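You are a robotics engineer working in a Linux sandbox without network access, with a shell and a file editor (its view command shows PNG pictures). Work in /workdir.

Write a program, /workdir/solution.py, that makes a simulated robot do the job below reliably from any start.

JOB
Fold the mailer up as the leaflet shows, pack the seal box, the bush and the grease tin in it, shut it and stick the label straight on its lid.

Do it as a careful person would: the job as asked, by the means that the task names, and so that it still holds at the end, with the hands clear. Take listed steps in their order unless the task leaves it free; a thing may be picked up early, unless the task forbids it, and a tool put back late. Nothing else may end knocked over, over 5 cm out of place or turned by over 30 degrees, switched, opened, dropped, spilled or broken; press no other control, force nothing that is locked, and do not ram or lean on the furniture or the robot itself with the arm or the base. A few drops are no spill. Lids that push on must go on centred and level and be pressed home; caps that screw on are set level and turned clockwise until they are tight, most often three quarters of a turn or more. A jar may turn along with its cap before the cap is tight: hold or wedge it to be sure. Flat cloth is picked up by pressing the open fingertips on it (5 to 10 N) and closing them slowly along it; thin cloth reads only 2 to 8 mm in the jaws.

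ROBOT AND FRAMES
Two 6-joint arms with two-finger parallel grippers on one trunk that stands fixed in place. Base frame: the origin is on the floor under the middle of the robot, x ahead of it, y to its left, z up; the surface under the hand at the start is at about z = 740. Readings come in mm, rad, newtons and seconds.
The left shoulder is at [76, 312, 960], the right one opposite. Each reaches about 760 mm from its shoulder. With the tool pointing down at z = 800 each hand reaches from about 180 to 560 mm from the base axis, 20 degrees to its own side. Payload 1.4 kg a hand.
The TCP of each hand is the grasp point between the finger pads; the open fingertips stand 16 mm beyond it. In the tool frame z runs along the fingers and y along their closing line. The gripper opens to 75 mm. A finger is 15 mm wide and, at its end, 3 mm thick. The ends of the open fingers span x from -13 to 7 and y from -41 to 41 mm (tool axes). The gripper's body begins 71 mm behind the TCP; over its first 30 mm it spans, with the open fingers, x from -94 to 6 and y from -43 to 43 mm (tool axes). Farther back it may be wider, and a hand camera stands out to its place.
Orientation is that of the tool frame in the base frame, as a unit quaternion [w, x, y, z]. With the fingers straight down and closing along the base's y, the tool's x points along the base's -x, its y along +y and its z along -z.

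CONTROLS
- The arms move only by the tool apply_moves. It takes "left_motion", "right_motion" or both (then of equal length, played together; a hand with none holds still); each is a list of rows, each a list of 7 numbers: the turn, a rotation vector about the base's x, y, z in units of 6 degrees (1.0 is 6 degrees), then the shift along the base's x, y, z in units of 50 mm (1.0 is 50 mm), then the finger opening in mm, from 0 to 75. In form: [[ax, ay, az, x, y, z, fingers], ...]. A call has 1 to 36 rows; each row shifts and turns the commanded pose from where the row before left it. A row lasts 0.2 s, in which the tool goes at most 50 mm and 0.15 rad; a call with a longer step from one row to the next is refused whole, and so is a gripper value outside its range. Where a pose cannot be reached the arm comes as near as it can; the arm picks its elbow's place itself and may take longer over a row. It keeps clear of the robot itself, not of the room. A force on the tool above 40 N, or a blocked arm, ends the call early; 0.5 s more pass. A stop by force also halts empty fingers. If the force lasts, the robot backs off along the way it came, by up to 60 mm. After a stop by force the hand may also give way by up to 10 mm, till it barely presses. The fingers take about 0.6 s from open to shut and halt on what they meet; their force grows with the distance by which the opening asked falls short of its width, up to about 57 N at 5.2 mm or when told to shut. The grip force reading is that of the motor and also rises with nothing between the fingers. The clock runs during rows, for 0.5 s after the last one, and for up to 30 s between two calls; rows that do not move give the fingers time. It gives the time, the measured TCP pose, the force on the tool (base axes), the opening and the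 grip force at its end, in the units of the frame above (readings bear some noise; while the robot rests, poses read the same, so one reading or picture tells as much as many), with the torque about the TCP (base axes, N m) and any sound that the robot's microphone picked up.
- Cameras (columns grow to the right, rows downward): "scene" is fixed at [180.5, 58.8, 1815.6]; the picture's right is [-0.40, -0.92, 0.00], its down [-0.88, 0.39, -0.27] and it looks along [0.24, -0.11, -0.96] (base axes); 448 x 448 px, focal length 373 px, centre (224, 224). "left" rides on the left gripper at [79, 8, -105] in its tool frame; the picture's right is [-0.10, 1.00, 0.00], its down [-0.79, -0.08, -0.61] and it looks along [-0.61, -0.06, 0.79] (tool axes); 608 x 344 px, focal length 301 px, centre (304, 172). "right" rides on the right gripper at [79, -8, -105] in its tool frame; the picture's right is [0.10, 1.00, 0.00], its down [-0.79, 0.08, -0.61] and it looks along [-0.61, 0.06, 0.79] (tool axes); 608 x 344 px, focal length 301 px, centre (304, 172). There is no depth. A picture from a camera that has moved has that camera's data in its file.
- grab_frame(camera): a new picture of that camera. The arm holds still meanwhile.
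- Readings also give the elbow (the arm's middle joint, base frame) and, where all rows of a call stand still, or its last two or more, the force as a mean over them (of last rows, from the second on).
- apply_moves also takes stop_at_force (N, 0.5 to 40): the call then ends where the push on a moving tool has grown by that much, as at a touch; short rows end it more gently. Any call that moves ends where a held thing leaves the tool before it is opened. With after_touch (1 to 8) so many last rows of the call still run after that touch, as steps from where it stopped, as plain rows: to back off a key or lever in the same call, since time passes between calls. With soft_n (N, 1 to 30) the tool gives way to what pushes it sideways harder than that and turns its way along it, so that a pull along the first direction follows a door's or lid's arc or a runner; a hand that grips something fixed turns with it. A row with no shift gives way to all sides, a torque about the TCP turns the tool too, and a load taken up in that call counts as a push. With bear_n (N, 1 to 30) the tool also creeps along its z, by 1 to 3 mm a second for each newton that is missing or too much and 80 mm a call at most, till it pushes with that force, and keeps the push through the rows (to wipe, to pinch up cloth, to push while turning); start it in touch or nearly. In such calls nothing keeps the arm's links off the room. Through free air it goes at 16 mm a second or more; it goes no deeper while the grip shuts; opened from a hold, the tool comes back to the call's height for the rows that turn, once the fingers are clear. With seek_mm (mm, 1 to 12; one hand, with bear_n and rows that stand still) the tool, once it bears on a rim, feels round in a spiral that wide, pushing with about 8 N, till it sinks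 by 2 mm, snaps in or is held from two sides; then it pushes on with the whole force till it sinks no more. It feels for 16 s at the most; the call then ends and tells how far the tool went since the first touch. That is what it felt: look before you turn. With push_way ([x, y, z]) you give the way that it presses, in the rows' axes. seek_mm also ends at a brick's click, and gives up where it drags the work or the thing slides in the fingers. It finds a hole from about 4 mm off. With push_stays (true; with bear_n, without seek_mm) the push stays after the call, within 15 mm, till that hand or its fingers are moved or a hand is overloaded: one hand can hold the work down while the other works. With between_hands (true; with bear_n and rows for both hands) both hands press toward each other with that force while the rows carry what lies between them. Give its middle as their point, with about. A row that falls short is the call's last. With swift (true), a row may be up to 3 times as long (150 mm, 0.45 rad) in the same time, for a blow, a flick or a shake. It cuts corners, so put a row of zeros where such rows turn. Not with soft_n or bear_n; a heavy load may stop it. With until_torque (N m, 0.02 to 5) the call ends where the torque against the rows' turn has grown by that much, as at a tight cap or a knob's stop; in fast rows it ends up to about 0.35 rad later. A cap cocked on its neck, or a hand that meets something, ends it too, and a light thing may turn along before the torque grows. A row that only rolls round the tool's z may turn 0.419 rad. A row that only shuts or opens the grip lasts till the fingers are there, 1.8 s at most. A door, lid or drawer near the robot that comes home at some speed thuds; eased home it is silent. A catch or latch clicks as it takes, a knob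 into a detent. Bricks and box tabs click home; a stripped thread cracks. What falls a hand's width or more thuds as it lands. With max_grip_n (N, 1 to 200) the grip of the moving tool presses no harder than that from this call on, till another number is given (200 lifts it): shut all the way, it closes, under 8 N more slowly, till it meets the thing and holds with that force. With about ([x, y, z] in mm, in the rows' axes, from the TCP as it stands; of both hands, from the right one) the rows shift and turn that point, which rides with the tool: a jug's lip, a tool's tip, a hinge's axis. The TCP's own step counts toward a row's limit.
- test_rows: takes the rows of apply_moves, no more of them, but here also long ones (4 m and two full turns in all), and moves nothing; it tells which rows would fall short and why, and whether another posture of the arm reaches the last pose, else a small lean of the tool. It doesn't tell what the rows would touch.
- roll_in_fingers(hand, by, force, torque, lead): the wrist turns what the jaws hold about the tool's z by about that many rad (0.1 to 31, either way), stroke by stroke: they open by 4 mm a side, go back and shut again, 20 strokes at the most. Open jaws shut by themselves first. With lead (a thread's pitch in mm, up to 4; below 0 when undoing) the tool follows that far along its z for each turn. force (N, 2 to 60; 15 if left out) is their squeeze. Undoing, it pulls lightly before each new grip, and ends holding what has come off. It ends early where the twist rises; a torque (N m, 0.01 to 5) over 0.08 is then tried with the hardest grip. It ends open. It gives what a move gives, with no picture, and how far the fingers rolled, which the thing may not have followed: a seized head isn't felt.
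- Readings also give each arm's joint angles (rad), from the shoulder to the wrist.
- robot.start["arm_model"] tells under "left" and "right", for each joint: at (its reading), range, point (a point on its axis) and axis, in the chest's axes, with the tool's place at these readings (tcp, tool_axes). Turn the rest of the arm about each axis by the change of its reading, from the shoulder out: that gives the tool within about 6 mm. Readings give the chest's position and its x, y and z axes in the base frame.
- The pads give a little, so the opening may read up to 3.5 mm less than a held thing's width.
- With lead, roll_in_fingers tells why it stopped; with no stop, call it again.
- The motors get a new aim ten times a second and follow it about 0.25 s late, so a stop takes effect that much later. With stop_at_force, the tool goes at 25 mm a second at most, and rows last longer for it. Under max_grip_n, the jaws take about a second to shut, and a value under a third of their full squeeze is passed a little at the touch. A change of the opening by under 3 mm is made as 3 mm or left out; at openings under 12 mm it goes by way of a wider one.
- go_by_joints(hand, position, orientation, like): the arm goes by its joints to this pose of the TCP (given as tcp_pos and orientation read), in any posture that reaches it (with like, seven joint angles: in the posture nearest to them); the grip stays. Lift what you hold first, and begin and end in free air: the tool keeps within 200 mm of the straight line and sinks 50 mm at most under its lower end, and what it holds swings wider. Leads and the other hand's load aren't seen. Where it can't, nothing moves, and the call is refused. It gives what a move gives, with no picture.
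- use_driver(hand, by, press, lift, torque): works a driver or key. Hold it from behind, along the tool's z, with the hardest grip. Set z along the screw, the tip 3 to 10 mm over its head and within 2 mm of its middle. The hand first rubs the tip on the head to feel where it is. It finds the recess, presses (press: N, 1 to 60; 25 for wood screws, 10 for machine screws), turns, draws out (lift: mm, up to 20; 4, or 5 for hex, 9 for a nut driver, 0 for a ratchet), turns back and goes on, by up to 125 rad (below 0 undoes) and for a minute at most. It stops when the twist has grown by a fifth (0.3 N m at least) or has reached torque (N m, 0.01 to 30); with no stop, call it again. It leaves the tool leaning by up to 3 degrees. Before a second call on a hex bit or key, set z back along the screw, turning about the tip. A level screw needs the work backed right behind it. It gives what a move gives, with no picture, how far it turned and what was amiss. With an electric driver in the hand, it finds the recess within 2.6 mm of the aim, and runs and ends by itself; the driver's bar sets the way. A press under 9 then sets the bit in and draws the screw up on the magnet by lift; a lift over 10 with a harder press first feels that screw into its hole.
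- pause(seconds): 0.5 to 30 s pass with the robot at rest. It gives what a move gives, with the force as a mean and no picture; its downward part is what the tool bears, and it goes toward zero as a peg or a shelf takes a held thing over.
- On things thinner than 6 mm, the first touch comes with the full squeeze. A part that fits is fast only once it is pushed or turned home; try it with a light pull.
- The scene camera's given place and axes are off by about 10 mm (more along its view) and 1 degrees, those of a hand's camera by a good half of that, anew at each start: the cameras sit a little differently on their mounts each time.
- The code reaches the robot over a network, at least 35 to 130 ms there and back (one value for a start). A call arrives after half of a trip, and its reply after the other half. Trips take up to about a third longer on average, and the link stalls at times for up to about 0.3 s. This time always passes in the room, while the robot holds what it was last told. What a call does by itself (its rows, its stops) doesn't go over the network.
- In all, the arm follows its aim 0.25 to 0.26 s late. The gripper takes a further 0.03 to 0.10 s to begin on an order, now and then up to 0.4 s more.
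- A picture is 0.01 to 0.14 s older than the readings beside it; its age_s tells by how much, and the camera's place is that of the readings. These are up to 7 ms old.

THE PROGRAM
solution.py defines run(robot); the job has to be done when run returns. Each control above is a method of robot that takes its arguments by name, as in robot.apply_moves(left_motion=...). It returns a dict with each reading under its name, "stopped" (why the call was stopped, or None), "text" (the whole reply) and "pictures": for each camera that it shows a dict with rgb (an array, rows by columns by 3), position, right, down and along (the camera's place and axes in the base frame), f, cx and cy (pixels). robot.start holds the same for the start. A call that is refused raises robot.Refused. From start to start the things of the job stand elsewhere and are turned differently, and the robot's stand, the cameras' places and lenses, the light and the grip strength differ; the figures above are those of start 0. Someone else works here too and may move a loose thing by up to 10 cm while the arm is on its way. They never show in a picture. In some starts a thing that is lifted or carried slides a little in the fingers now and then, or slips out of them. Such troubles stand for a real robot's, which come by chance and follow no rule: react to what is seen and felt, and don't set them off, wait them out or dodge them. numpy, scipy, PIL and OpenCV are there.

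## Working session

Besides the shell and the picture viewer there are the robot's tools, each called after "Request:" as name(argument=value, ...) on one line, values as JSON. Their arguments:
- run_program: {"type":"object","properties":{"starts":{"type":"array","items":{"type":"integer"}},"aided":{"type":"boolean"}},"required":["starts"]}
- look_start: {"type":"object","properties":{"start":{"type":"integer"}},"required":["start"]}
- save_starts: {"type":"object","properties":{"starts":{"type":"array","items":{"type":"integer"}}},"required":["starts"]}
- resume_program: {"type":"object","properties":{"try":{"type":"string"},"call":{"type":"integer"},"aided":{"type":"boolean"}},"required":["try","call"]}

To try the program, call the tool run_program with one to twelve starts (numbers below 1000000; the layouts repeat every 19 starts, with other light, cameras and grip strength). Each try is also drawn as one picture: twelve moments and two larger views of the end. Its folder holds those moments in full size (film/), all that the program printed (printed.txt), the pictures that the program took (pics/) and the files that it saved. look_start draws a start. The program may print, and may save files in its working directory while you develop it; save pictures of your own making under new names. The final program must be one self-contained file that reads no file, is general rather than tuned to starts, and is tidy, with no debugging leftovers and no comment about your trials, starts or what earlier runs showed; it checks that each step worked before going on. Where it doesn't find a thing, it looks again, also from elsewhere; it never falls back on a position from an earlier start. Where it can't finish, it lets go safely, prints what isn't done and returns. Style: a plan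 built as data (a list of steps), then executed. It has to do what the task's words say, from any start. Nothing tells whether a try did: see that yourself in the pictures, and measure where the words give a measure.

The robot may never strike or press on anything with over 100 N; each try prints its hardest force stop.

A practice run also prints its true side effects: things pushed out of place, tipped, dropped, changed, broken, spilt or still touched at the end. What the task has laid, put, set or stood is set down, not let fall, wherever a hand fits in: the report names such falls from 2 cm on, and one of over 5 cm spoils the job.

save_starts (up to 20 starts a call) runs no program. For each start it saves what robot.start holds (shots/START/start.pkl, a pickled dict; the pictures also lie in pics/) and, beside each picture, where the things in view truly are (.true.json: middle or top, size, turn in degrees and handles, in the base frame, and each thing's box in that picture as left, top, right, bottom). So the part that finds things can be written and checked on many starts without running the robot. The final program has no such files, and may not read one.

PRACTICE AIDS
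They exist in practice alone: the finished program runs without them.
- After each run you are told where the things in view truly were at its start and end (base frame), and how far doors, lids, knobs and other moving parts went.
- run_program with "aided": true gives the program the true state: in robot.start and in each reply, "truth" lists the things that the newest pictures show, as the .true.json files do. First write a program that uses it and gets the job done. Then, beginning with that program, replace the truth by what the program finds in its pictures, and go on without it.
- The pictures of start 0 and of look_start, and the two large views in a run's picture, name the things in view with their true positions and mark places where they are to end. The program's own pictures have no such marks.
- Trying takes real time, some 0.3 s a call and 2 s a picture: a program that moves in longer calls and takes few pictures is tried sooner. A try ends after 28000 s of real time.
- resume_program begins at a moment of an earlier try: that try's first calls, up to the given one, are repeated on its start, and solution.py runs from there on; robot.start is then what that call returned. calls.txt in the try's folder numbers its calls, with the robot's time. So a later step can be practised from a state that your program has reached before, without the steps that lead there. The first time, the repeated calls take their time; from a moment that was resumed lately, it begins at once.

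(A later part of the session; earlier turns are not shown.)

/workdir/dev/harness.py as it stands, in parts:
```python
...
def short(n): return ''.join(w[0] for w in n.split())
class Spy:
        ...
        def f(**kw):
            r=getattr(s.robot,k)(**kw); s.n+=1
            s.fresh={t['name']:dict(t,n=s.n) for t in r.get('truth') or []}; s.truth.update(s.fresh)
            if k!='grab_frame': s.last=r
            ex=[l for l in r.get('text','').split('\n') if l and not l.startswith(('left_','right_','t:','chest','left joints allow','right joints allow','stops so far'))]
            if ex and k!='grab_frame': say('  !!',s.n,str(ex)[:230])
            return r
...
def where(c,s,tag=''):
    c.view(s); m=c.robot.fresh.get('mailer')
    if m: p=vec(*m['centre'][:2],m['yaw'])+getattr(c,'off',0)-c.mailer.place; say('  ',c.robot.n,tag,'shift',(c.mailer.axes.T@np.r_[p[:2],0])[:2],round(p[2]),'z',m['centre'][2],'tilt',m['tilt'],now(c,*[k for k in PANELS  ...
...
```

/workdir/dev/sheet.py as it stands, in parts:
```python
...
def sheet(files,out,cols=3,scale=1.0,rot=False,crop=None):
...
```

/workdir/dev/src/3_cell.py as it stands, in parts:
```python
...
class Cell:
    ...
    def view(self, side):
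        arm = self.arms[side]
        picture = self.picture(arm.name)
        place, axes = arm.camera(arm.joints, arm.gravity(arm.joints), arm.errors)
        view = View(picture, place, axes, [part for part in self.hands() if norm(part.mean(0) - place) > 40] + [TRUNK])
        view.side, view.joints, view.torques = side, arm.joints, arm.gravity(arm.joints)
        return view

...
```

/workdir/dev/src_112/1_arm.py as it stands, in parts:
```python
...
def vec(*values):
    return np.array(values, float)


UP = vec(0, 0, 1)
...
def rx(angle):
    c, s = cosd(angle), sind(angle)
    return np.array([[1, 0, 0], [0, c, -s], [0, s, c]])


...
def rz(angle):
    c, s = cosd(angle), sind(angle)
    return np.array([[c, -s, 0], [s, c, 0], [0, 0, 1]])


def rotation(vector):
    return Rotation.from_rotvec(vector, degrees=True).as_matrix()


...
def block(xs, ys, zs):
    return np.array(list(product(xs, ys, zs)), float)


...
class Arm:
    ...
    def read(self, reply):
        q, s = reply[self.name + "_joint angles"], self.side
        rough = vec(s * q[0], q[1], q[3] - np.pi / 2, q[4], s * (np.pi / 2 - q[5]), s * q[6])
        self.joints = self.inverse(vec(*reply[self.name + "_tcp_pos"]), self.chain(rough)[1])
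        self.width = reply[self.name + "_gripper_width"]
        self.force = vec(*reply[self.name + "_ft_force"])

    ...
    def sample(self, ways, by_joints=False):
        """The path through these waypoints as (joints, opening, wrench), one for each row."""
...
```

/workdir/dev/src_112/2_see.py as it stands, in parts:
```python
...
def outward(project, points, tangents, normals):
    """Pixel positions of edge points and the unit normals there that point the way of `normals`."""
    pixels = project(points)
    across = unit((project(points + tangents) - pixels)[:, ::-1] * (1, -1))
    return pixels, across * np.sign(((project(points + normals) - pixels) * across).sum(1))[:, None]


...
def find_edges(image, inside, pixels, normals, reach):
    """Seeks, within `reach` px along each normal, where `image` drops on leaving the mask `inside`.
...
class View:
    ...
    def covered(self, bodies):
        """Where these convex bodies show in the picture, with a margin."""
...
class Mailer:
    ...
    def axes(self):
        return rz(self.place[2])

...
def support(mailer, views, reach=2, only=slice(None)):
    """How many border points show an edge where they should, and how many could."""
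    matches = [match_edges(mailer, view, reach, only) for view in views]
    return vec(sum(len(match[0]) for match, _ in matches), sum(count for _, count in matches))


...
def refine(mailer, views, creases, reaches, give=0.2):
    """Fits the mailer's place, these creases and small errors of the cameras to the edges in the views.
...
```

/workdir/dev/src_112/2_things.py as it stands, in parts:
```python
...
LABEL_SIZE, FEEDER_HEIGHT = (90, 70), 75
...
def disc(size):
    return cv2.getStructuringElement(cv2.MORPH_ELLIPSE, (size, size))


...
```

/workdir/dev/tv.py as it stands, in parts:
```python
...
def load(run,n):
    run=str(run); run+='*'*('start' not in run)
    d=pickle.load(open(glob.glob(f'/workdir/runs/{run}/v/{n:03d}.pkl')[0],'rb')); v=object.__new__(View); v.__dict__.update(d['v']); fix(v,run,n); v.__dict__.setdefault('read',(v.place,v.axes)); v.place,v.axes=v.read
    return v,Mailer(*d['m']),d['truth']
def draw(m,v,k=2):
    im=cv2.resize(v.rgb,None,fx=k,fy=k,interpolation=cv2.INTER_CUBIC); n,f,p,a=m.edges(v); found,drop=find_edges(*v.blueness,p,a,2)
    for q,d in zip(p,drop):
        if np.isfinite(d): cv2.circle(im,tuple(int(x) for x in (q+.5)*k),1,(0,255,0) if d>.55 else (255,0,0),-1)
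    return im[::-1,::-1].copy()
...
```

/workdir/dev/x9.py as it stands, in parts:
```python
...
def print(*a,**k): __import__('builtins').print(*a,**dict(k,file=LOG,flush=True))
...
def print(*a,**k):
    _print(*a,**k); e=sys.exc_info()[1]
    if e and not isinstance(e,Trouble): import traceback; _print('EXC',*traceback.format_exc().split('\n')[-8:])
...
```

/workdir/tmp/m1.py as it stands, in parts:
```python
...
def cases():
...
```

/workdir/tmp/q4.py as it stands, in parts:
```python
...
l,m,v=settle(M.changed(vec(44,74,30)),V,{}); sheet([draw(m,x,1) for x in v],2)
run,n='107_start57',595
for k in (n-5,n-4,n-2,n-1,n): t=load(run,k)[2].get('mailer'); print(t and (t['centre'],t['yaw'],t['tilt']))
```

```bash
cd /workdir; cat tmp/p1.py | head -20; ls runs/112_start97/st | sort -n | tail -4; sed -n '/^def refine/,/^def search_place/p' dev/src/2_see.py | head -90; sed -n '/^def find_edges/,/^def /p;/^def outward/,/^def /p' dev/src/2_see.py
```

```text
import sys; sys.argv=['x']
exec(open('/workdir/solution.py').read())
from builtins import print
np.set_printoptions(suppress=True,precision=2,linewidth=200)
def st(r,n):
    c=object.__new__(Cell); c.__dict__.update(thaw(pickle.load(open(f'/workdir/runs/{r}/st/{n}.pkl','rb')))); return c
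def tg(p): return np.maximum(TRUNK_ZONES[:, 0] - p[:,None], p[:,None] - TRUNK_ZONES[:, 1]).clip(0)
def rep(tag,arm,w):
    q=arm.joints_for(w.tip,w.axes); q=q+arm.wind_up(q,w.load); _,_,P,D=arm.chain(q); L=arm.links(q)
    print(tag,'q',q,'room',round(arm.room(w)),'\n  elbow',P[2].round(),'w1',P[3].round(),'w2',P[4].round(),'D4',D[4],'\n  link gaps',norm(tg(L)).min(1).round(), norm(tg(L)).argmin(1))
if __name__=='__main__':
  c=st('084_start4',640); g=label_grasp(c); print(g, c.label)
  m,g=flattest(c,label_goal(c.mailer),LID_HEIGHT,*g[:2]); print(m,g)
  a=c.arms[RIGHT]; w=label_way(label_goal(c.mailer),g,65); rep('lay',a,w); w2=withdrawn(raised(w,8),22); rep('clear',a,w2); rep('up',a,raised(w2,45))
  f=c.side(RIGHT); rep('at657',a,w._replace(tip=f.origin+f.turn@vec(22,-42,76)))
  c=st('084_start6',851); g=label_grasp(c); print(g,c.label); a=c.arms[RIGHT]; p=label_way(c.label,g,FEEDER_HEIGHT,26)
  for k in (24,11,0): rep(f'pinch-{k}',a,withdrawn(p,k))
628.pkl
672.pkl
701.pkl
721.pkl
def refine(mailer, views, creases, reaches, give=0.2):
    """Fits the mailer's place, these creases and small errors of the cameras to the edges in the views.

    `give` is the weight, in px per mm, that keeps the place where it was. The views take their new poses.
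    """
    count = 3 + len(creases)
    weights = np.r_[np.full(3, give), np.full(len(creases), 0.3), np.tile((1, 1, 1, 4, 4, 4), len(views))]

    def changed(x):
        folds = ((name, mailer.folds[name] + d) for name, d in zip(creases, x[3:]))
        return mailer.changed(x[:3], folds), [(view.read[0] + d[:3], rotation(d[3:]) @ view.read[1])
                                              for view, d in zip(views, x[count:].reshape(-1, 6))]

    x = np.concatenate([np.zeros(count)] + [np.r_[view.place - view.read[0], turn_of(view.axes @ view.read[1].T)]
                                            for view in views])
    fitted = mailer
    for reach in reaches:
        matches = [match_edges(fitted, view, reach)[0] for view in views]
        scale = max(reach / 4, 0.8)

        def misfit(x):
            trial, poses = changed(x)
            gaps = np.concatenate([((view.project(trial.points(numbers, flat), *pose) - found) * across).sum(1)
                                   for view, pose, (numbers, flat, found, across) in zip(views, poses, matches)])
            return np.r_[np.sign(gaps) * np.sqrt(np.log1p((gaps / scale) ** 2)) * min(scale, 1), x * weights]

        x = least_squares(misfit, x, max_nfev=8).x
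        fitted, poses = changed(x)
        for view, pose in zip(views, poses):
            view.place, view.axes = pose
    return fitted


def carried_by(*creases):
    """The numbers of the panels that turn with these creases."""
    family = list(creases)
    for name, panel in PANELS.items():
        family += [name] * (panel.parent in family)
    return [list(PANELS).index(name) for name in family]


def surprise(mailer, guess):
    """What it counts against a mailer that its creases are not as guessed, in border points."""
    return 2 * sum(np.log1p(((angle - guess.folds[name]) / 6) ** 2) for name, angle in mailer.folds.items())


def climb(guess, views, ranges):
    """Shifts a guess and turns its creases, in ever smaller steps, for as long as it covers the card better."""
    def merit(trial):
        return cover(trial, views) / PIXELS_PER_POINT - surprise(trial, guess)

    best, mailer = merit(guess), guess
    for size, creases in ((16, ()), (8, ()), (4, ()), (4, ranges), (2, ranges), (1, ranges)):
        moves = [(sign * size * shift, (), 0) for shift in np.diag((1, 1, 0.4)) for sign in (1, -1)]
        moves += [(0, [name], 1.5 * sign * size) for name in creases for sign in (1, -1)]
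        before = None
        while best != before:
            before = best
            for shift, names, turn in moves:
                trial = mailer.changed(shift, {name: np.clip(mailer.folds[name] + turn, *ranges[name]) for name in names})
                best, mailer = max((best, mailer), (merit(trial), trial), key=lambda entry: entry[0])
    return mailer


def likeness(mailer, guess, views, only=slice(None)):
    return support(mailer, views, 2, only) @ (1, -0.65) + cover(mailer, views) / PIXELS_PER_POINT - surprise(mailer, guess)


def scan_crease(mailer, guess, views, crease, low, high):
    """Tries a crease over its range and keeps the angle that the views bear out best."""
    only = np.isin(BORDER_PANEL, carried_by(crease))
    trials = [mailer.changed(folds={crease: angle}) for angle in np.arange(low, high + 1, 2.0)]
    return max(trials, key=lambda trial: likeness(trial, guess, views, only))


def settle(guess, views, ranges):
    """Fits a guess at the mailer to the views. Returns its likeness, the mailer and the views with their new poses.

    The creases named in `ranges` may be anywhere within them, and other bent ones may have sprung back a little.
    """
    views, fast = [copy(view) for view in views], {name: a for side in guess.walled for name, a in rolled_in(side).items()}
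    fast.update({f"{name} lid wing": 90 for name in NAME.values() if guess.folds["lid"] > 72})
    bent = {name: (min(a, 0.75 * a) - 6, max(a, 0.75 * a) + 6) for name, a in guess.folds.items() if abs(a) > 3}
    ranges = {name: ranges.get(name) or bent[name] for name in PANELS
              if name in {**bent, **ranges} and name not in fast and not name.endswith("top")}
    guess = guess.changed(folds=fast)
    mailer = refine(climb(guess, views, ranges), views, list(ranges), (6, 3))
    for name, limits in ranges.items():
        mailer = scan_crease(mailer, guess, views, name, *limits)
    mailer = refine(mailer, views, list(ranges), (4, 3))
def outward(project, points, tangents, normals):
    """Pixel positions of edge points and the unit normals there that point the way of `normals`."""
    pixels = project(points)
    across = unit((project(points + tangents) - pixels)[:, ::-1] * (1, -1))
    return pixels, across * np.sign(((project(points + normals) - pixels) * across).sum(1))[:, None]


def sample(image, pixels, order=1):
def find_edges(image, inside, pixels, normals, reach):
    """Seeks, within `reach` px along each normal, where `image` drops on leaving the mask `inside`.

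    Returns the places and the drops as a share of the level within (nan where nothing is seen).
    """
    steps = np.arange(-reach - 3, reach + 3.1, 0.5)
    probes = pixels[:, None] + normals[:, None] * steps[:, None]
    level = sample(image, probes)
    drop = (level[:, 3:-9] - level[:, 9:-3]) / np.maximum(level[:, 1:-11], 20)
    drop *= sample(inside, probes[:, 1:-11], 0)
    merit = np.minimum(np.nan_to_num(drop), 1) + 0.05 * np.nan_to_num(drop) - 0.35 * np.abs(steps[6:-6]) / reach
    rows, best = np.arange(len(pixels))[:, None], merit.argmax(1)[:, None]
    around = best + 6 + np.arange(-4, 4)
    slope = np.nan_to_num(level[rows, around] - level[rows, around + 1]).clip(0) + 1e-6
    offset = (slope * (steps[around] + 0.25)).sum(1) / slope.sum(1)
    return pixels + normals * offset[:, None], drop[rows, best][:, 0]


class View:
    """A picture, its camera's pose, and what the hands hide in it."""

    def __init__(self, picture, place, axes, hands):
        self.rgb, self.place, self.axes, self.read = picture["rgb"], place, axes, (place, axes)
        self.focal, self.centre = picture["f"], vec(picture["cx"], picture["cy"]) - 0.5
        self.hidden = self.covered(hands)

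    def covered(self, bodies):
        """Where these convex bodies show in the picture, with a margin."""
        mask = np.zeros(self.rgb.shape[:2], np.uint8)
        for corners in bodies:
            between = filled(corners, 5)
            ahead = between[(between - self.place) @ self.axes[:, 2] > 15]
            if len(ahead) > 2:
                cv2.fillConvexPoly(mask, cv2.convexHull(self.project(ahead).astype(np.int32)), 1)
        return cv2.dilate(mask, np.ones((13, 13), np.uint8)) > 0

    def project(self, points, place=None, axes=None):
        local = (points - (self.place if place is None else place)) @ (self.axes if axes is None else axes)
        return local[..., :2] / np.maximum(local[..., 2:], 1) * self.focal + self.centre

    def rays(self, pixels):
        return unit(np.c_[(pixels - self.centre) / self.focal, np.ones(len(pixels))] @ self.axes.T)

    def on_plane(self, pixels, height):
        rays = self.rays(np.asarray(pixels, float).reshape(-1, 2))
        return self.place + rays * ((height - self.place[2]) / np.minimum(rays[:, 2:], -1e-3))

    @cached_property
    def blueness(self):
        """How much blue exceeds red, and where the picture has the card's colour (nan if hidden)."""
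        red, green, blue = np.moveaxis(self.rgb.astype(np.float32), 2, 0)
        excess = blue - red
        card = (excess > 0.2 * (blue + red) + 4) & (green - red > 0.2 * excess)
        return np.where(self.hidden, np.nan, excess), np.where(self.hidden, np.nan, card)

    @cached_property
    def votes(self):
        """1 where the picture has the card's colour, -1 where it has another, 0 where it is hidden."""
        return np.nan_to_num(2 * self.blueness[1] - 1).astype(np.int8)


# ---------------------------------------------------------------- the mailer

CARD, PIXELS_PER_POINT = 2.6, 25
Panel = namedtuple("Panel", "parent hinge out corners")


def mailer_panels():
```

```bash
cd /workdir; cat > tmp/m2.py <<'E'
exec(open('/workdir/tmp/m1.py').read().split("if __name")[0])
def fit6(view, middle, axes, free):
    unprinted = cv2.morphologyEx(view.rgb, cv2.MORPH_CLOSE, disc(7)) + 8.0
    white, tint = np.where(view.hidden, np.nan, unprinted.min(2)), np.log(unprinted[..., 0] / unprinted[..., 2])
    half = vec(*LABEL_SIZE[::-1], 0) / 2
    normals = np.repeat([(1, 0, 0), (0, 1, 0), (-1, 0, 0), (0, -1, 0)], 16, 0)
    tangents = np.cross(UP, normals)
    rim = (normals + tangents * np.tile(np.linspace(-0.85, 0.85, 16), 4)[:, None]) * half
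    within = view.project(middle + 0.6 * rim @ axes.T)
    neutral = abs(tint - np.nanmedian(np.r_[sample(tint, within), 0]).clip(-0.25, 0.25)) < 0.15
    paper = white > np.where(neutral, 0.5, 0.75) * np.nanpercentile(np.r_[sample(white, within), 100], 80)
    x = np.zeros(6)
    def project(points, x):
        return view.project(middle + x[:3] + points @ (rotation(x[3:]) @ axes).T)
    for reach in (24, 12, 6, 3, 3):
        pixels, across = outward(lambda points: project(points, x), rim, tangents, normals)
        found, drop = find_edges(white, paper, pixels, across, reach)
        good = np.nan_to_num(drop) > 0.2
        w=vec(.05,.05,*(free if reach<10 else (9,9,9)),.05)
        x = least_squares(lambda x: np.r_[((project(rim, x) - found) * across).sum(1)[good], x * w], x, loss="cauchy", f_scale=reach / 4).x
    global IM; IM=cv2.resize(view.rgb,None,fx=2,fy=2)
    for p,g in zip(project(rim,x),good): cv2.circle(IM,tuple(int(2*a+1) for a in p),2,(255,255*int(g),0),-1)
    c=view.project(middle).astype(int).clip(120,(488,224))*2; IM=IM[c[1]-240:c[1]+240,c[0]-240:c[0]+240][::-1,::-1]
    return x, good.mean()
ims=[]; R=[]
for run,n,a,b,c,r0,r1,T0 in cases():
    v,m,T=load(run,n); t=T0['label']
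    mid=m.origin+m.axes@(r0[:3]+(0,0,61)); ax=rz(m.place[2]+r0[3])@rx(-t['tilt'])
    fits=[]
    for reaches in (8,4,3),(24,12,6,3):
        tr=copy(v); tr.hidden=v.hidden|v.covered([mid+block((-42,42),(-52,52),(0,))@ax.T]); mm=refine(m,[tr],(),reaches); fits.append((*support(mm,[tr]),tr.place,tr.axes,mm))
    f,s,v.place,v.axes,mm=max(fits,key=lambda f:f[0])
    o=[]
    for free in (9,9,9),(.1,.1,.1):
        x,sh=fit6(v,mid,ax,free); o.append(np.r_[(mid+x[:3]-mm.origin)@mm.axes-(0,0,61)-r0[:3],x[3:],100*sh].round())
    R.append(o); print(run[:3],run[9:],int(f),*o,((v.place-mid)@mm.axes).round())
    if run in('112_start97','107_start57','112_start95','107_start65','112_start112','112_start98'): ims.append(IM)
print(np.std(R,0).round(1),np.mean(R,0).round(1)); sheet(ims,3)
E
python3 tmp/m2.py
```

```text
104 23 49 [ 6. -1.  0.  2.  0. -0. 78.] [ 3. -1.  3.  3. -0.  0. 78.] [-178.   33.  146.]
104 28 42 [ 1. -3.  0.  9.  0. -0. 72.] [ 1. -2.  0.  9.  0. -0. 72.] [-179.   27.  153.]
104 30 67 [-32.  -1.   0.  -0.  -0.   6.  77.] [-24.  -2.  -1.   3.  -1.   5.  52.] [-215.   41.  153.]
104 34 27 [ 1. -6. -0.  2. -0.  0. 78.] [ 4. -6. -3.  1.  0.  0. 78.] [-167.   38.  150.]
104 35 45 [  1.   1.  -0. -15.  -0.  -3.  72.] [ -1.  -0.   2. -12.  -5.  -0.  80.] [-181.   46.  158.]
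104 36 14 [ -6.  -0.   0. -11.  -0.  -3.  83.] [ -3.  -2.  -3. -10.  -6.   0.  86.] [-169.   23.  157.]
104 39 45 [ 7.  2.  0. 11. -0. -1. 73.] [ 3.  1.  4. 12. -0. -1. 70.] [-177.   32.  146.]
104 46 132 [-7.  2. -0.  0.  0. -1. 59.] [-7.  2.  2. 11. -0.  6. 67.] [-188.   76.  133.]
104 48 38 [ -3.  -0.  -0. -16.  -0.  -4.  70.] [ -3.  -3.   1. -12.  -6.  -0.  77.] [-174.   33.  153.]
104 51 41 [ 2. -1.  0. -0.  0. -0. 77.] [ 1. -1.  1. -1.  1. -1. 77.] [-180.   38.  150.]
104 52 34 [-5. -4. -0. -5.  0. -1. 80.] [-3. -4. -3. -5. -1. -0. 81.] [-174.   35.  148.]
107 57 86 [ 6. -7. -0. 10.  0.  0. 70.] [ 6. -7. -0.  9.  1.  0. 70.] [-203.   76.  121.]
107 59 147 [ 6. -1. -0.  7. -0.  0. 77.] [ 6. -1. -0.  7.  0.  1. 77.] [-154.  131.  164.]
107 62 167 [ 4. -0. -0.  8. -0.  1. 70.] [ 5. -1. -1.  8. -0.  1. 70.] [-165.  136.  132.]
107 63 231 [-2.  1.  0.  0. -0.  0. 48.] [-3. -0.  5. -9. -5. -0. 80.] [-176.    8.  203.]
107 64 173 [ 4. -0.  0.  6. -0.  1. 73.] [ 3. -0.  1.  7. -1.  1. 73.] [-123.  117.  197.]
107 65 166 [ 4. -2.  0.  9.  0.  8. 75.] [ 3. -1.  1.  9.  1.  8. 75.] [-154.  167.  117.]
107 68 164 [ 6.  1.  0. -0. -0.  1. 75.] [ 1. -1.  6. -1. -1. -1. 73.] [-202.  -11.  174.]
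107 69 152 [ 2.  2. -0.  5.  0. -2. 72.] [ 2.  2. -0.  5.  0. -2. 72.] [-155.   79.  206.]
107 70 176 [ 5. -0. -0.  0.  0.  1. 73.] [ 4.  1.  3.  3.  1.  1. 75.] [-122.  110.  196.]
107 75 104 [ 1. -1. -0.  6. -0. -0. 78.] [ 2. -1. -1.  6. -0. -0. 78.] [-158.   50.  212.]
107 77 199 [ 1.  1. -0.  6. -0.  1. 77.] [ 3. -0. -2.  6. -0.  1. 77.] [-164.  129.  168.]
112 100 104 [ 4. -7. -0.  6.  0.  0. 72.] [ 5. -7. -0.  6.  0.  0. 70.] [-221.   85.  135.]
112 101 111 [ 1.  1.  0. -0. -0.  1. 58.] [-0. -0.  2. -8. -5. -0. 80.] [-160.    8.  205.]
112 108 81 [ 1. -0. -0.  3.  0. -0. 77.] [ 2. -0. -2.  2.  0. -0. 77.] [-145.   54.  205.]
112 111 49 [  0.  -0.   0. -10.  -7.  -0.  75.] [ -2.  -1.   2. -10.  -6.  -0.  75.] [-152.  -60.  198.]
112 112 101 [-5.  1.  0. -0. -0.  2. 48.] [ -8.  -1.   3. -11.  -6.  -0.  78.] [-159.    5.  195.]
112 94 129 [ 2. -3. -0.  8.  0. -0. 75.] [ 2. -2. -1.  7.  1. -1. 75.] [-161.   58.  206.]
112 95 103 [ 5. -6. -0.  9.  0. -0. 72.] [ 5. -6.  0.  9.  0. -0. 70.] [-213.   87.  126.]
112 96 204 [ 4. -1. -0. 10. -0. -0. 77.] [ 8. -4. -4.  9.  0.  0. 77.] [-183.  140.  136.]
112 97 265 [ 8. -1.  0.  9.  0.  1. 73.] [ 5.  1.  3.  9.  2.  0. 73.] [-173.  142.  121.]
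112 98 207 [ 3. -0. -0.  9.  0.  0. 72.] [ 8. -3. -4.  7.  0.  1. 75.] [-166.  143.  123.]
112 99 98 [ 4. -6. -0.  4.  0. -0. 75.] [ 5. -6. -1.  4.  0. -0. 77.] [-181.   65.  162.]
[[6.9 2.6 0.  7.  1.2 2.1 7.8]
 [5.8 2.4 2.5 7.4 2.4 2.  5.6]] [[ 0.9 -1.2  0.   2.5 -0.2  0.2 72.2]
 [ 1.  -1.7  0.4  2.2 -1.1  0.6 74.7]]
```

View /workdir/tmp/a.png

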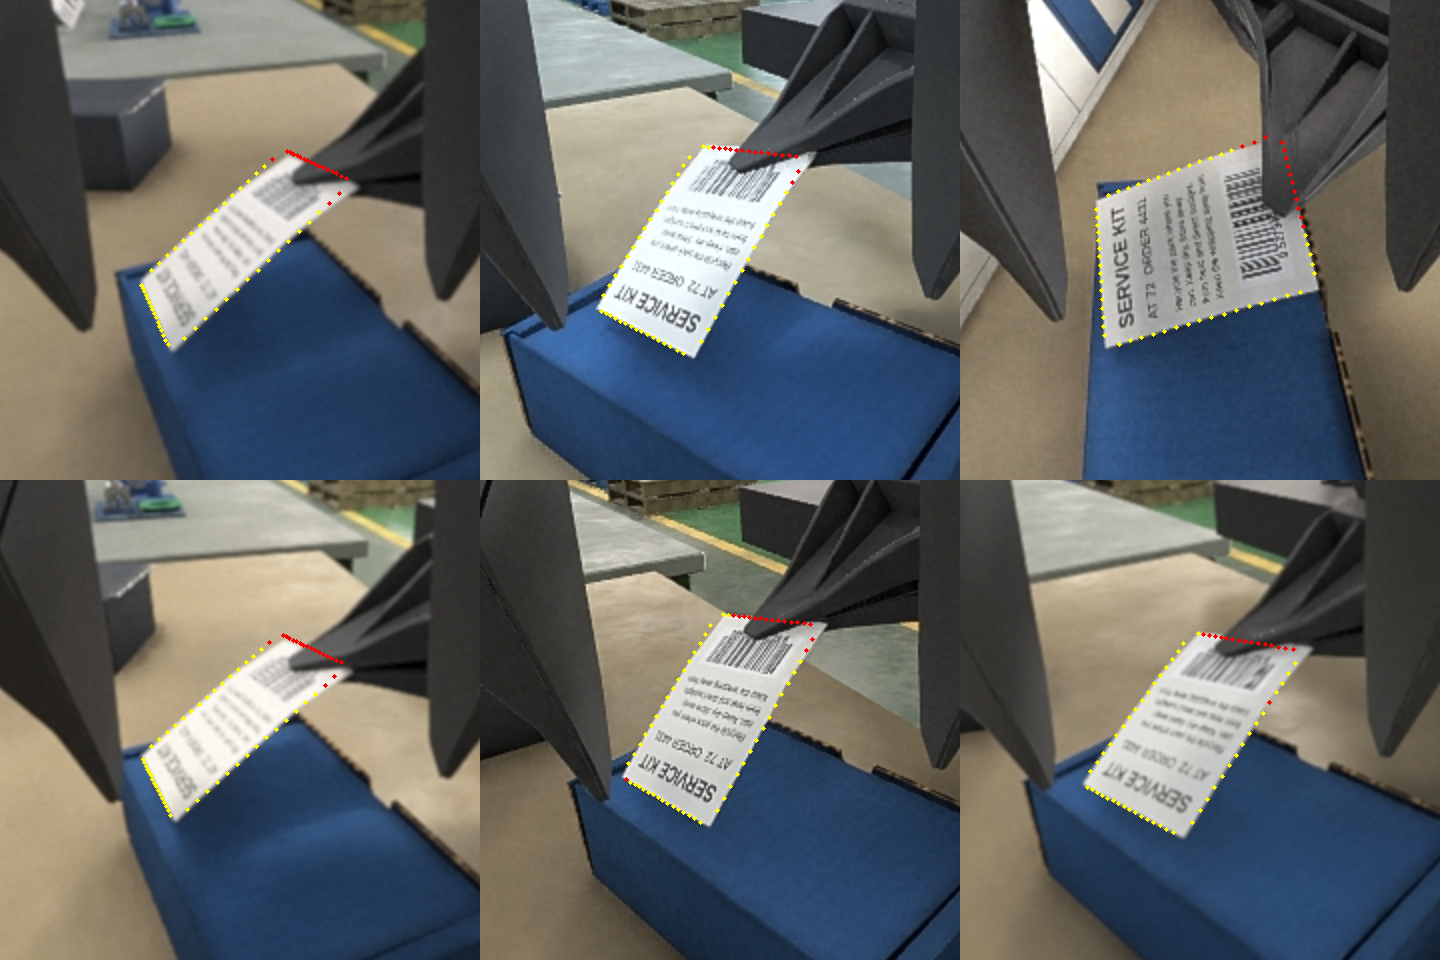

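```bash
cd /workdir; cat > tmp/m3.py <<'E'
exec(open('/workdir/tmp/m1.py').read().split("if __name")[0])
ims=[]
for run,n,a,b,c,r0,r1,T0 in cases():
    if run not in('112_start95','112_start100','112_start99','112_start97'): continue
    v,m,T=load(run,n); t=T0['label']
    mid=m.origin+m.axes@(r0[:3]+(0,0,61)); ax=rz(m.place[2]+r0[3])@rx(-t['tilt'])
    fits=[]
    for reaches in (8,4,3),(24,12,6,3):
        tr=copy(v); tr.hidden=v.hidden|v.covered([mid+block((-42,42),(-52,52),(0,))@ax.T]); mm=refine(m,[tr],(),reaches); fits.append((*support(mm,[tr]),tr,mm)); print(run,fits[-1][:2],mm.place-m.place)
    f,s,tr,mm=max(fits,key=lambda f:f[0]); ims.append(draw(mm,tr)[100:,200:1000]); print({short(k):round(a) for k,a in m.folds.items()})
sheet(ims,2)
E
python3 tmp/m3.py
```

```text
112_start100 (np.float64(92.0), np.float64(177.0)) [4.8 5.4 2.7]
112_start100 (np.float64(104.0), np.float64(174.0)) [5.  5.  1.5]
{'f': 0, 'fw': 89, 'bw': 90, 'l': 84, 'tf': 86, 'rfe': 90, 'rbe': 90, 'rlw': 90, 'row': 90, 'rwt': 82, 'riw': 98, 'lfe': 90, 'lbe': 90, 'llw': 90, 'low': 90, 'lwt': 82, 'liw': 98}
112_start95 (np.float64(95.0), np.float64(176.0)) [5.4 3.7 2.1]
112_start95 (np.float64(103.0), np.float64(174.0)) [5.9 4.3 1.3]
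{'f': 0, 'fw': 89, 'bw': 89, 'l': 86, 'tf': 87, 'rfe': 90, 'rbe': 90, 'rlw': 90, 'row': 90, 'rwt': 82, 'riw': 98, 'lfe': 90, 'lbe': 90, 'llw': 90, 'low': 90, 'lwt': 82, 'liw': 98}
112_start97 (np.float64(265.0), np.float64(334.0)) [-3.1 -1.5 -0.3]
112_start97 (np.float64(264.0), np.float64(334.0)) [-2.9 -1.3 -0.3]
{'f': 0, 'fw': 89, 'bw': 91, 'l': 85, 'tf': 88, 'rfe': 90, 'rbe': 90, 'rlw': 90, 'row': 90, 'rwt': 82, 'riw': 98, 'lfe': 90, 'lbe': 90, 'llw': 90, 'low': 90, 'lwt': 82, 'liw': 98}
112_start99 (np.float64(98.0), np.float64(140.0)) [5.5 5.1 1.1]
112_start99 (np.float64(96.0), np.float64(140.0)) [5.4 5.3 0.9]
{'f': 0, 'fw': 89, 'bw': 90, 'l': 85, 'tf': 100, 'rfe': 90, 'rbe': 90, 'rlw': 90, 'row': 90, 'rwt': 82, 'riw': 98, 'lfe': 90, 'lbe': 90, 'llw': 90, 'low': 90, 'lwt': 82, 'liw': 98}
```

View /workdir/tmp/a.png

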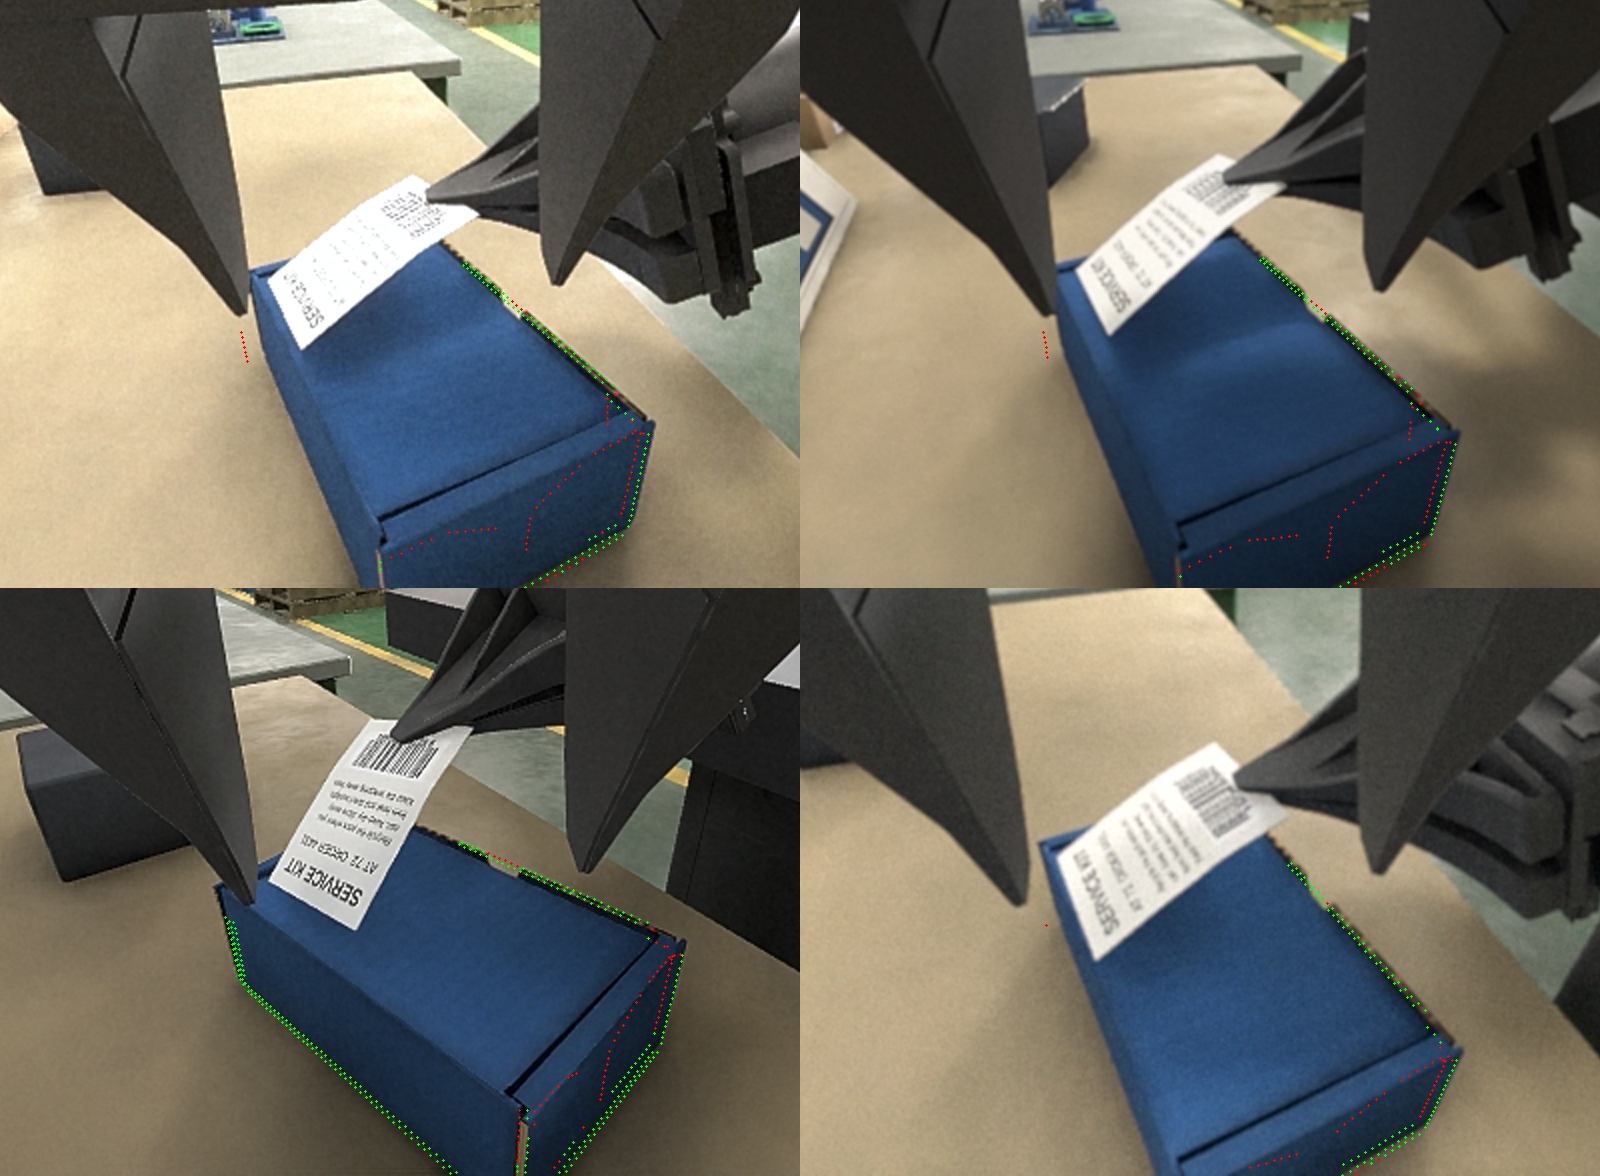

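```bash
cd /workdir; sed -n '/^def mailer_panels/,/^def refine/p' dev/src/2_see.py; cat dev/src/5_lid.py
```

```text
def mailer_panels():
    """The blank's panels: what each hangs on, a point of its crease, the way out from it, its outline."""
    def both(half):
        return half + [(-u, v) for u, v in half[::-1]]

    def flip(corners, u_sign, v_sign=1):
        return [(u * u_sign, v * v_sign) for u, v in corners][::u_sign * v_sign]

    def strip(u0, half0, u1, half1):
        return [(u0, -half0), (u1, -half1), (u1, half1), (u0, half0)]

    ear = [(87.3, 57), (130, 57.5), (136.6, 61), (136.6, 94.8), (111.7, 109), (87.3, 110.6)]
    wing = [(80, 114.5), (86.8, 116.7), (98.5, 122), (109, 131.3), (119, 143.8), (129.1, 159.8),
            (129.2, 193.8), (80, 211.1)]
    tuck = [(74.8, 218.3), (74.8, 249.4), (72.8, 257.6), (68.5, 264.1), (62.5, 268.7), (54.1, 270.9)]
    panels = {
        "floor": Panel(None, (0, 54), (0, -1), both([(90.8, -54), (90.8, 54)])),
        "front wall": Panel("floor", (0, -54), (0, -1),
                            both([(4, -102), (9, -106), (11, -112.5), (87.3, -112.5), (87.3, -54)])),
        "back wall": Panel("floor", (0, 54), (0, 1), both([(87.3, 54), (87.3, 113)])),
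        "lid": Panel("back wall", (0, 113), (0, 1), both([(80, 113), (80, 218.3)])),
        "tuck flap": Panel("lid", (0, 218.3), (0, 1), both(tuck)),
    }
    for s, side in NAME.items():
        for name, parent, u, corners in (
                ("front ear", "front wall", 87.3, flip(ear, 1, -1)),
                ("back ear", "back wall", 87.3, ear),
                ("lid wing", "lid", 80, wing),
                ("outer wall", "floor", 90.8, strip(90.8, 55.3, 150, 55.3)),
                ("wall top", side + " outer wall", 150, strip(150, 51.3, 156.6, 51)),
                ("inner wall", side + " wall top", 156.6, strip(156.6, 51, 212.4, 48.2))):
            panels[f"{side} {name}"] = Panel(parent, (s * u, 0), (s, 0), flip(corners, s))
    return panels


PANELS = mailer_panels()
RASTER_ORIGIN = vec(220, 120)


def blank_raster():
    """The flat blank at 1 px per mm, each panel filled with its number."""
    raster = np.full((400, 440), -1, np.int16)
    for number, panel in enumerate(PANELS.values()):
        cv2.fillPoly(raster, [np.round(panel.corners + RASTER_ORIGIN).astype(np.int32)], number)
    return raster


def blank_borders():
    """Points along the panels' borders: panel number, place, outward normal, and whether it is a cut."""
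    rows = []
    for number, panel in enumerate(PANELS.values()):
        corners = np.array(panel.corners, float)
        for a, b in zip(corners, np.roll(corners, -1, 0)):
            along = unit(b - a)
            normal = vec(along[1], -along[0])
            for distance in np.arange(2.5, norm(b - a) - 2.4, 3.5):
                point = a + along * distance
                column, line = np.round(point + 1.6 * normal + RASTER_ORIGIN).astype(int)
                rows.append((number, *point, 0, *normal, 0, RASTER[line, column] < 0))
    rows = np.array(rows)
    return rows[:, 0].astype(int), rows[:, 1:4], rows[:, 4:7], rows[:, 7] > 0


RASTER = blank_raster()
BORDER_PANEL, BORDER_POINT, BORDER_NORMAL, BORDER_CUT = blank_borders()
OUTLINES = [np.pad(vec(*panel.corners), ((0, 0), (0, 1))) for panel in PANELS.values()]


def rolled_in(side):
    """The creases that a rolled side wall holds fast, with their angles."""
    angles = {"outer wall": 90, "wall top": 82, "inner wall": 98, "front ear": 90, "back ear": 90}
    return {f"{NAME[side]} {name}": angle for name, angle in angles.items()}


class Mailer:
    """The mailer's place on the table (x, y, turn) and the angle of each crease; the floor's is its tilt backward."""

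    def __init__(self, place, folds=None):
        self.place = vec(*place)
        self.folds = dict(folds or dict.fromkeys(PANELS, 0.0))

    def changed(self, shift=0, folds=()):
        return Mailer(self.place + shift, {**self.folds, **dict(folds)})

    @property
    def origin(self):
        return vec(*self.place[:2], TABLE)

    @property
    def axes(self):
        return rz(self.place[2])

    @property
    def walled(self):
        """The sides whose walls are rolled in."""
        return [side for side in NAME if all(abs(self.folds[name] - angle) < 25 for name, angle in rolled_in(side).items())]

    def frames(self):
        """For each panel, the turn and shift that take its middle sheet from the blank to the room."""
        frames = {None: (self.axes, self.origin + UP * CARD / 2)}
        for name, panel in PANELS.items():
            axes, shift = frames[panel.parent]
            (out_u, out_v), hinge = panel.out, vec(*panel.hinge, 0)
            fold = ry(-out_u * self.folds[name]) if out_u else rx(out_v * self.folds[name])
            frames[name] = axes @ fold, shift + axes @ (hinge - fold @ hinge)
        return (np.array([frames[name][k] for name in PANELS]) for k in (0, 1))

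    def points(self, numbers, flat):
        axes, shifts = self.frames()
        return np.einsum("nij,nj->ni", axes[numbers], flat) + shifts[numbers]

    def surface(self, spacing, without=()):
        """Points spread over the panels."""
        lines, columns = np.nonzero(~np.isin(RASTER[::spacing, ::spacing], (-1, *without)))
        flat = np.c_[np.c_[columns, lines] * spacing - RASTER_ORIGIN, np.zeros(len(lines))]
        return self.points(RASTER[lines * spacing, columns * spacing], flat)

    def depth(self, eye, rays):
        """How far each ray goes before it meets a panel."""
        axes, shifts = self.frames()
        eyes, local = np.einsum("pji,pj->pi", axes, eye - shifts), rays @ axes
        reach = -eyes[:, None, 2] / np.where(np.abs(local[..., 2]) < 1e-6, 1e-6, local[..., 2])
        spot = eyes[:, None, :2] + local[..., :2] * reach[..., None] + RASTER_ORIGIN
        spot = np.round(spot.clip(0, (439, 399))).astype(int)
        met = (RASTER[spot[..., 1], spot[..., 0]] == np.arange(len(PANELS))[:, None]) & (reach > 0)
        return np.where(met, reach, np.inf).min(0)

    def edges(self, view, only=slice(None)):
        """The border points at which this view should show the card's colour end.

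        Returns their panels, their places on the blank, their pixels and the outward normals there.
        """
        numbers, flat, cut = BORDER_PANEL[only], BORDER_POINT[only], BORDER_CUT[only]
        axes = next(self.frames())[numbers]
        faces = axes[:, :, 2]
        normals = np.einsum("nij,nj->ni", axes, BORDER_NORMAL[only])
        toward = view.place - self.points(numbers, flat)
        distance, facing = norm(toward), (unit(toward) * faces).sum(1)
        flat = flat + np.outer(np.sign(facing), UP * CARD / 2)
        points = self.points(numbers, flat)
        pixels, across = outward(view.project, points, np.cross(faces, normals), normals)
        seen = self.depth(view.place, unit(points - normals - view.place)) > distance - 3 - 3 / (abs(facing) + 0.01)
        alone = np.isinf(self.depth(view.place, view.rays(pixels + across * (2 + 3 * view.focal / distance)[:, None])))
        rim = cut & ((unit(toward) * normals).sum(1) * CARD * view.focal / distance > 1.2)
        keep = seen & (alone | rim) & (abs(facing) > 0.15) & (toward @ view.axes[:, 2] < -30)
        return numbers[keep], flat[keep], pixels[keep], across[keep]


def match_edges(mailer, view, reach, only=slice(None)):
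    """Pairs the mailer's borders with edges in a view; also tells how many were looked for."""
    numbers, flat, pixels, across = mailer.edges(view, only)
    found, drop = find_edges(*view.blueness, pixels, across, reach)
    good = np.nan_to_num(drop) > 0.55
    return (numbers[good], flat[good], found[good], across[good]), int(np.isfinite(drop).sum())


def support(mailer, views, reach=2, only=slice(None)):
    """How many border points show an edge where they should, and how many could."""
    matches = [match_edges(mailer, view, reach, only) for view in views]
    return vec(sum(len(match[0]) for match, _ in matches), sum(count for _, count in matches))


def cover(mailer, views):
    """How many pixels of the card's colour the mailer covers in the views, less how many others."""
    outlines, total = [flat @ axes.T + shift for flat, axes, shift in zip(OUTLINES, *mailer.frames())], 0
    for view in views:
        mask = np.zeros(view.hidden.shape, np.uint8)
        for outline in outlines:
            cv2.fillPoly(mask, [(8 * view.project(outline)).astype(np.int32)], 1, shift=3)
        total += cv2.mean(view.votes, mask)[0] * cv2.countNonZero(mask)
    return total


def search_place(mailer, views, span):
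    """The place within `span` (x, y, turn) at which most of the mailer lies on the card's colour."""
    body = (mailer.surface(12) - mailer.origin) @ mailer.axes
    maps = [np.pad(np.minimum(view.votes, 2 * view.votes), 1) for view in views]
    place = mailer.place
    for scale in (1, 0.2):
        dx, dy, turns = (np.linspace(-s, s, n) * scale for s, n in zip(span, (21, 21, 13)))
        shifts, scores = block(dx + place[0], dy + place[1], (TABLE,)), 0
        points = np.array([body @ rz(place[2] + turn).T + shifts[:, None] for turn in turns], np.float32)
        for view, merit in zip(views, maps):
            spot = (view.project(points) + 1.5).clip(0, np.array(merit.shape[::-1]) - 1).astype(int)
            scores = scores + merit[spot[..., 1], spot[..., 0]].sum(-1)
        turn, shift = np.unravel_index(np.argmax(scores), scores.shape)
        place = vec(*shifts[shift, :2], place[2] + turns[turn])
    return Mailer(place, mailer.folds)


def refine(mailer, views, creases, reaches, give=0.2):


# ---------------------------------------------------------------- the lid

def follow(cell, side, ways, most, grip_force=None):
    """Takes a hand through these poses against the card's spring, adding up to `most` of what force it lacks."""
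    extra = np.zeros(3)
    for way in ways:
        cell.move({side: [way._replace(load=way.load + np.r_[extra, 0, 0, 0])]}, grip_force=grip_force)
        extra = extra + 0.8 * cell.arms[side].lacking_force()
        extra *= min(1, most / (norm(extra) + 1e-9))


def withdrawn(way, distance, grip=None):
    return Way(way.tip - distance * way.axes[:, 2], way.axes, way.grip if grip is None else grip, pace=30)


def anchor_grasp(frame, lean):
    return frame.way((87, -16, 44), attitude(-90, lean), 38, pace=15)


def anchor(cell, side):
    """Grips a side wall and presses it on the table. Returns the waypoints that leave it."""
    frame = cell.side(side)
    grasp = anchor_grasp(frame, 50)
    above = frame.shifted(grasp, 0, -20, 55)
    cell.travel({side: above})
    cell.move({side: [grasp]})
    cell.move({side: [grasp._replace(grip=0)]}, still=5, grip_force=25)
    cell.move({side: [grasp._replace(grip=0, load=np.r_[-16 * UP, 0, 0, 0])]})
    return [grasp._replace(grip=0)] + [grasp] * 3 + [above]


def turn_over(cell, side, grasp, start, peak):
    """Grips a flap and turns it about its crease; `grasp` gives the hand's pose for an angle. Returns its rest."""
    rest = 0.5 * peak + 9
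    cell.travel({side: withdrawn(grasp(start), 60, 50)})
    cell.move({side: [grasp(start)._replace(grip=50)]})
    cell.move({side: [grasp(start)]}, still=5, grip_force=30)
    follow(cell, side, [grasp(angle) for angle in np.linspace(start, peak, 6)[[1, 2, 3, 4, 5, 5]]], 3)
    dwell(cell, side, 5)
    cell.move({side: [grasp(angle) for angle in np.linspace(peak - 10, rest, 3)]})
    cell.move({side: [grasp(rest)._replace(grip=40)] * 3 + [withdrawn(grasp(rest), 65, 40)]}, grip_force=200)
    return rest


def pincher(frame, flap, u, v, axes, angle, lid=None, gap=0, push=0, slack=0):
    """The pose in which one fingertip holds a flap of the lid at this angle while the other finger backs the lid."""
    folds, across = {flap: angle, "lid": frame.folds["lid"] if lid is None else lid}, -axes[:, 1]
    point, inward = frame.spot(flap, u, v, folds)
    point = point - inward * (gap + CARD / 2 + 7 * abs(inward @ axes[:, 0]) + 3 * max(0, -inward @ across))
    corner, lid_inward = frame.spot("lid", min(u, 80), min(v, 218.3), folds)
    grip = max((corner - point) @ across,
               ((corner - point) @ lid_inward - 7 * abs(lid_inward @ axes[:, 0])) / (across @ lid_inward))
    grip += CARD / 2 + gap / 2 + slack
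    return frame.way(point, axes, np.clip(grip, 14, 75), 1, push * (inward - (inward @ across) * across), 10)


def crease_wing(cell, side, peak=158, v=176, lean=58):
    frame = cell.side(side)
    start = frame.folds["lid wing"]

    def grasp(angle):
        point = frame.spot("lid wing", 106, 180, {"lid wing": angle})[0]
        return frame.way(point, rx(frame.folds["back wall"] + frame.folds["lid"] - 90) @ rz(-angle) @ attitude(0, 48), 0, pace=18)

    def way(angle, **options):
        return pincher(frame, "lid wing", 115, v, attitude(0, lean), angle,
                       slack=np.interp(angle, (85, 115), (10, 0)), **options)

    leave = anchor(cell, -side)
    if start < 55:
        start = turn_over(cell, side, grasp, start, 112)
    entry, clear = way(start, gap=14), way(85, gap=10)
    cell.travel({side: withdrawn(entry, 30)})
    cell.move({side: [entry]})
    follow(cell, side, [way(angle, push=1.2) for angle in np.linspace(start + 10, peak, 6)], 5, 16)
    dwell(cell, side, 5)
    cell.move({side: [way(angle) for angle in np.linspace(peak - 8, 85, 5)] + [clear, withdrawn(clear, 40)]},
              grip_force=200)
    cell.move({-side: leave}, grip_force=200)


def crease_tuck(cell, side, peak=120):
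    """Bends the tuck flap forward as far as the wrist goes, leaning the lid back to add to it."""
    frame = cell.side(side)
    start, upright = frame.folds["tuck flap"], 90 - frame.folds["back wall"]

    def grasp(angle):
        lid = np.interp(angle, (start, 60, peak), (frame.folds["lid"], upright - 5, upright - 47))
        point = frame.spot("tuck flap", 5, 247, {"tuck flap": angle, "lid": lid})[0]
        return frame.way(point, rx(angle + lid - upright) @ attitude(0, 44), 0, pace=18)

    leave = anchor(cell, -side)
    turn_over(cell, side, grasp, start, peak)
    cell.move({-side: leave}, grip_force=200)


def lead_lid(cell, side, bend=128):
    """Pinches the tuck flap against the lid and leads it in behind the front wall. Returns the mailer's side as seen."""
    frame = cell.side(side)
    upright = 90 - frame.folds["back wall"]

    def way(lid, tuck=bend, **options):
        roll = max(min(lid - upright - 31, 38), np.interp(tuck, (70, 115), (-4, -23)))
        return pincher(frame, "tuck flap", 20, 255, rx(roll) @ attitude(0, 53), tuck, lid,
                       slack=np.interp(tuck, (103, 123), (22, 0)), **options)

    def leading(lid):
        return way(lid)._replace(load=np.r_[2.5 * frame.turn @ frame.spot("lid", 0, 180, {"lid": lid})[1], 0, 0, 0])

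    def closing(first):
        lid, origin, back = first, frame.origin, frame.turn[:, 1]
        for end in first + 6, 71, 75, 79:
            yield from map(leading, [*np.arange(lid + 8, end - 3, 8), end, end])
            seen = cell.watch({"lid": end - 4, "tuck flap": bend}, {"lid": (first - 15, end + 10), "tuck flap": (95, 145)})
            lid, frame.origin = seen.folds["lid"], origin + back * ((seen.origin - cell.mailer.origin) @ back)
            if lid > 65:
                return
        cell.move({side: [way(45), way(first), way(first, 80, gap=12)]}, grip_force=200)
        raise Trouble("the lid sticks half way")

    leave = anchor(cell, -side) if frame.folds["lid"] < 20 else [cell.arms[-side].goal]
    cell.travel({side: withdrawn(way(frame.folds["lid"], frame.folds["tuck flap"], gap=18), 45)}, still=1)
    frame = cell.aim(side, ["lid", "tuck flap"])
    lid, start = frame.folds["lid"], min(frame.folds["tuck flap"], 99)
    pinched = max(upright + 5, lid - 10)
    cell.move({side: [way(lid, start, gap=12)]})
    follow(cell, side, [way(np.interp(tuck, (start, 100, bend), (lid, min(lid + 12, pinched), pinched)), tuck,
                            push=1 + 0.06 * (min(tuck, 110) - start)) for tuck in np.linspace(start + 8, bend, 7)], 3, 25)
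    if cell.clamps(side, 4):
        follow(cell, side, [way(pinched)._replace(grip=way(pinched).grip + play) for play in (16, 16, 8, 0)], 4, 25)
    if cell.clamps(side, 9):
        raise Trouble("the finger has slipped off the tuck flap")
    cell.move({side: [way(pinched)]})
    cell.move({-side: leave}, grip_force=200)
    cell.travel({-side: cell.abreast(-side)})
    follow(cell, side, closing(pinched), 6.5, 25)
    return frame


def shut_lid(cell, side):
    """Leads the tuck flap in, unless it is in already, and presses the lid home."""
    tucked = cell.mailer.folds["lid"] > 72
    frame = cell.side(side) if tucked else lead_lid(cell, side)

    def presser(lid, grip, push, roll=6):
        point, inward = frame.spot("lid", 20, 180, {"lid": lid})
        return frame.way(point - 5.5 * inward, rx(roll) @ attitude(0, 53), grip, -1, push * inward, 6)

    if tucked:
        cell.travel({side: raised(presser(76, 62, 0), 30)})
    else:
        cell.move({side: [presser(73, 44, 3, 22), presser(76, 62, 3.5)]}, grip_force=200)
    cell.move({side: [presser(82, 62, 4), presser(91, 62, 6), presser(92, 62, 12)]}, still=15)
    let_go(cell, side)


def lid_shut(cell):
    """Whether the views bear out a level lid better than one that stands proud."""
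    if cell.mailer.folds["lid"] < 80:
        return False
    _, mailer, views = settle(cell.mailer, cell.views, {})
    level, proud = (mailer.changed(folds={"lid": angle}) for angle in (90, 82))
    return likeness(level, level, views) > likeness(proud, proud, views)
```

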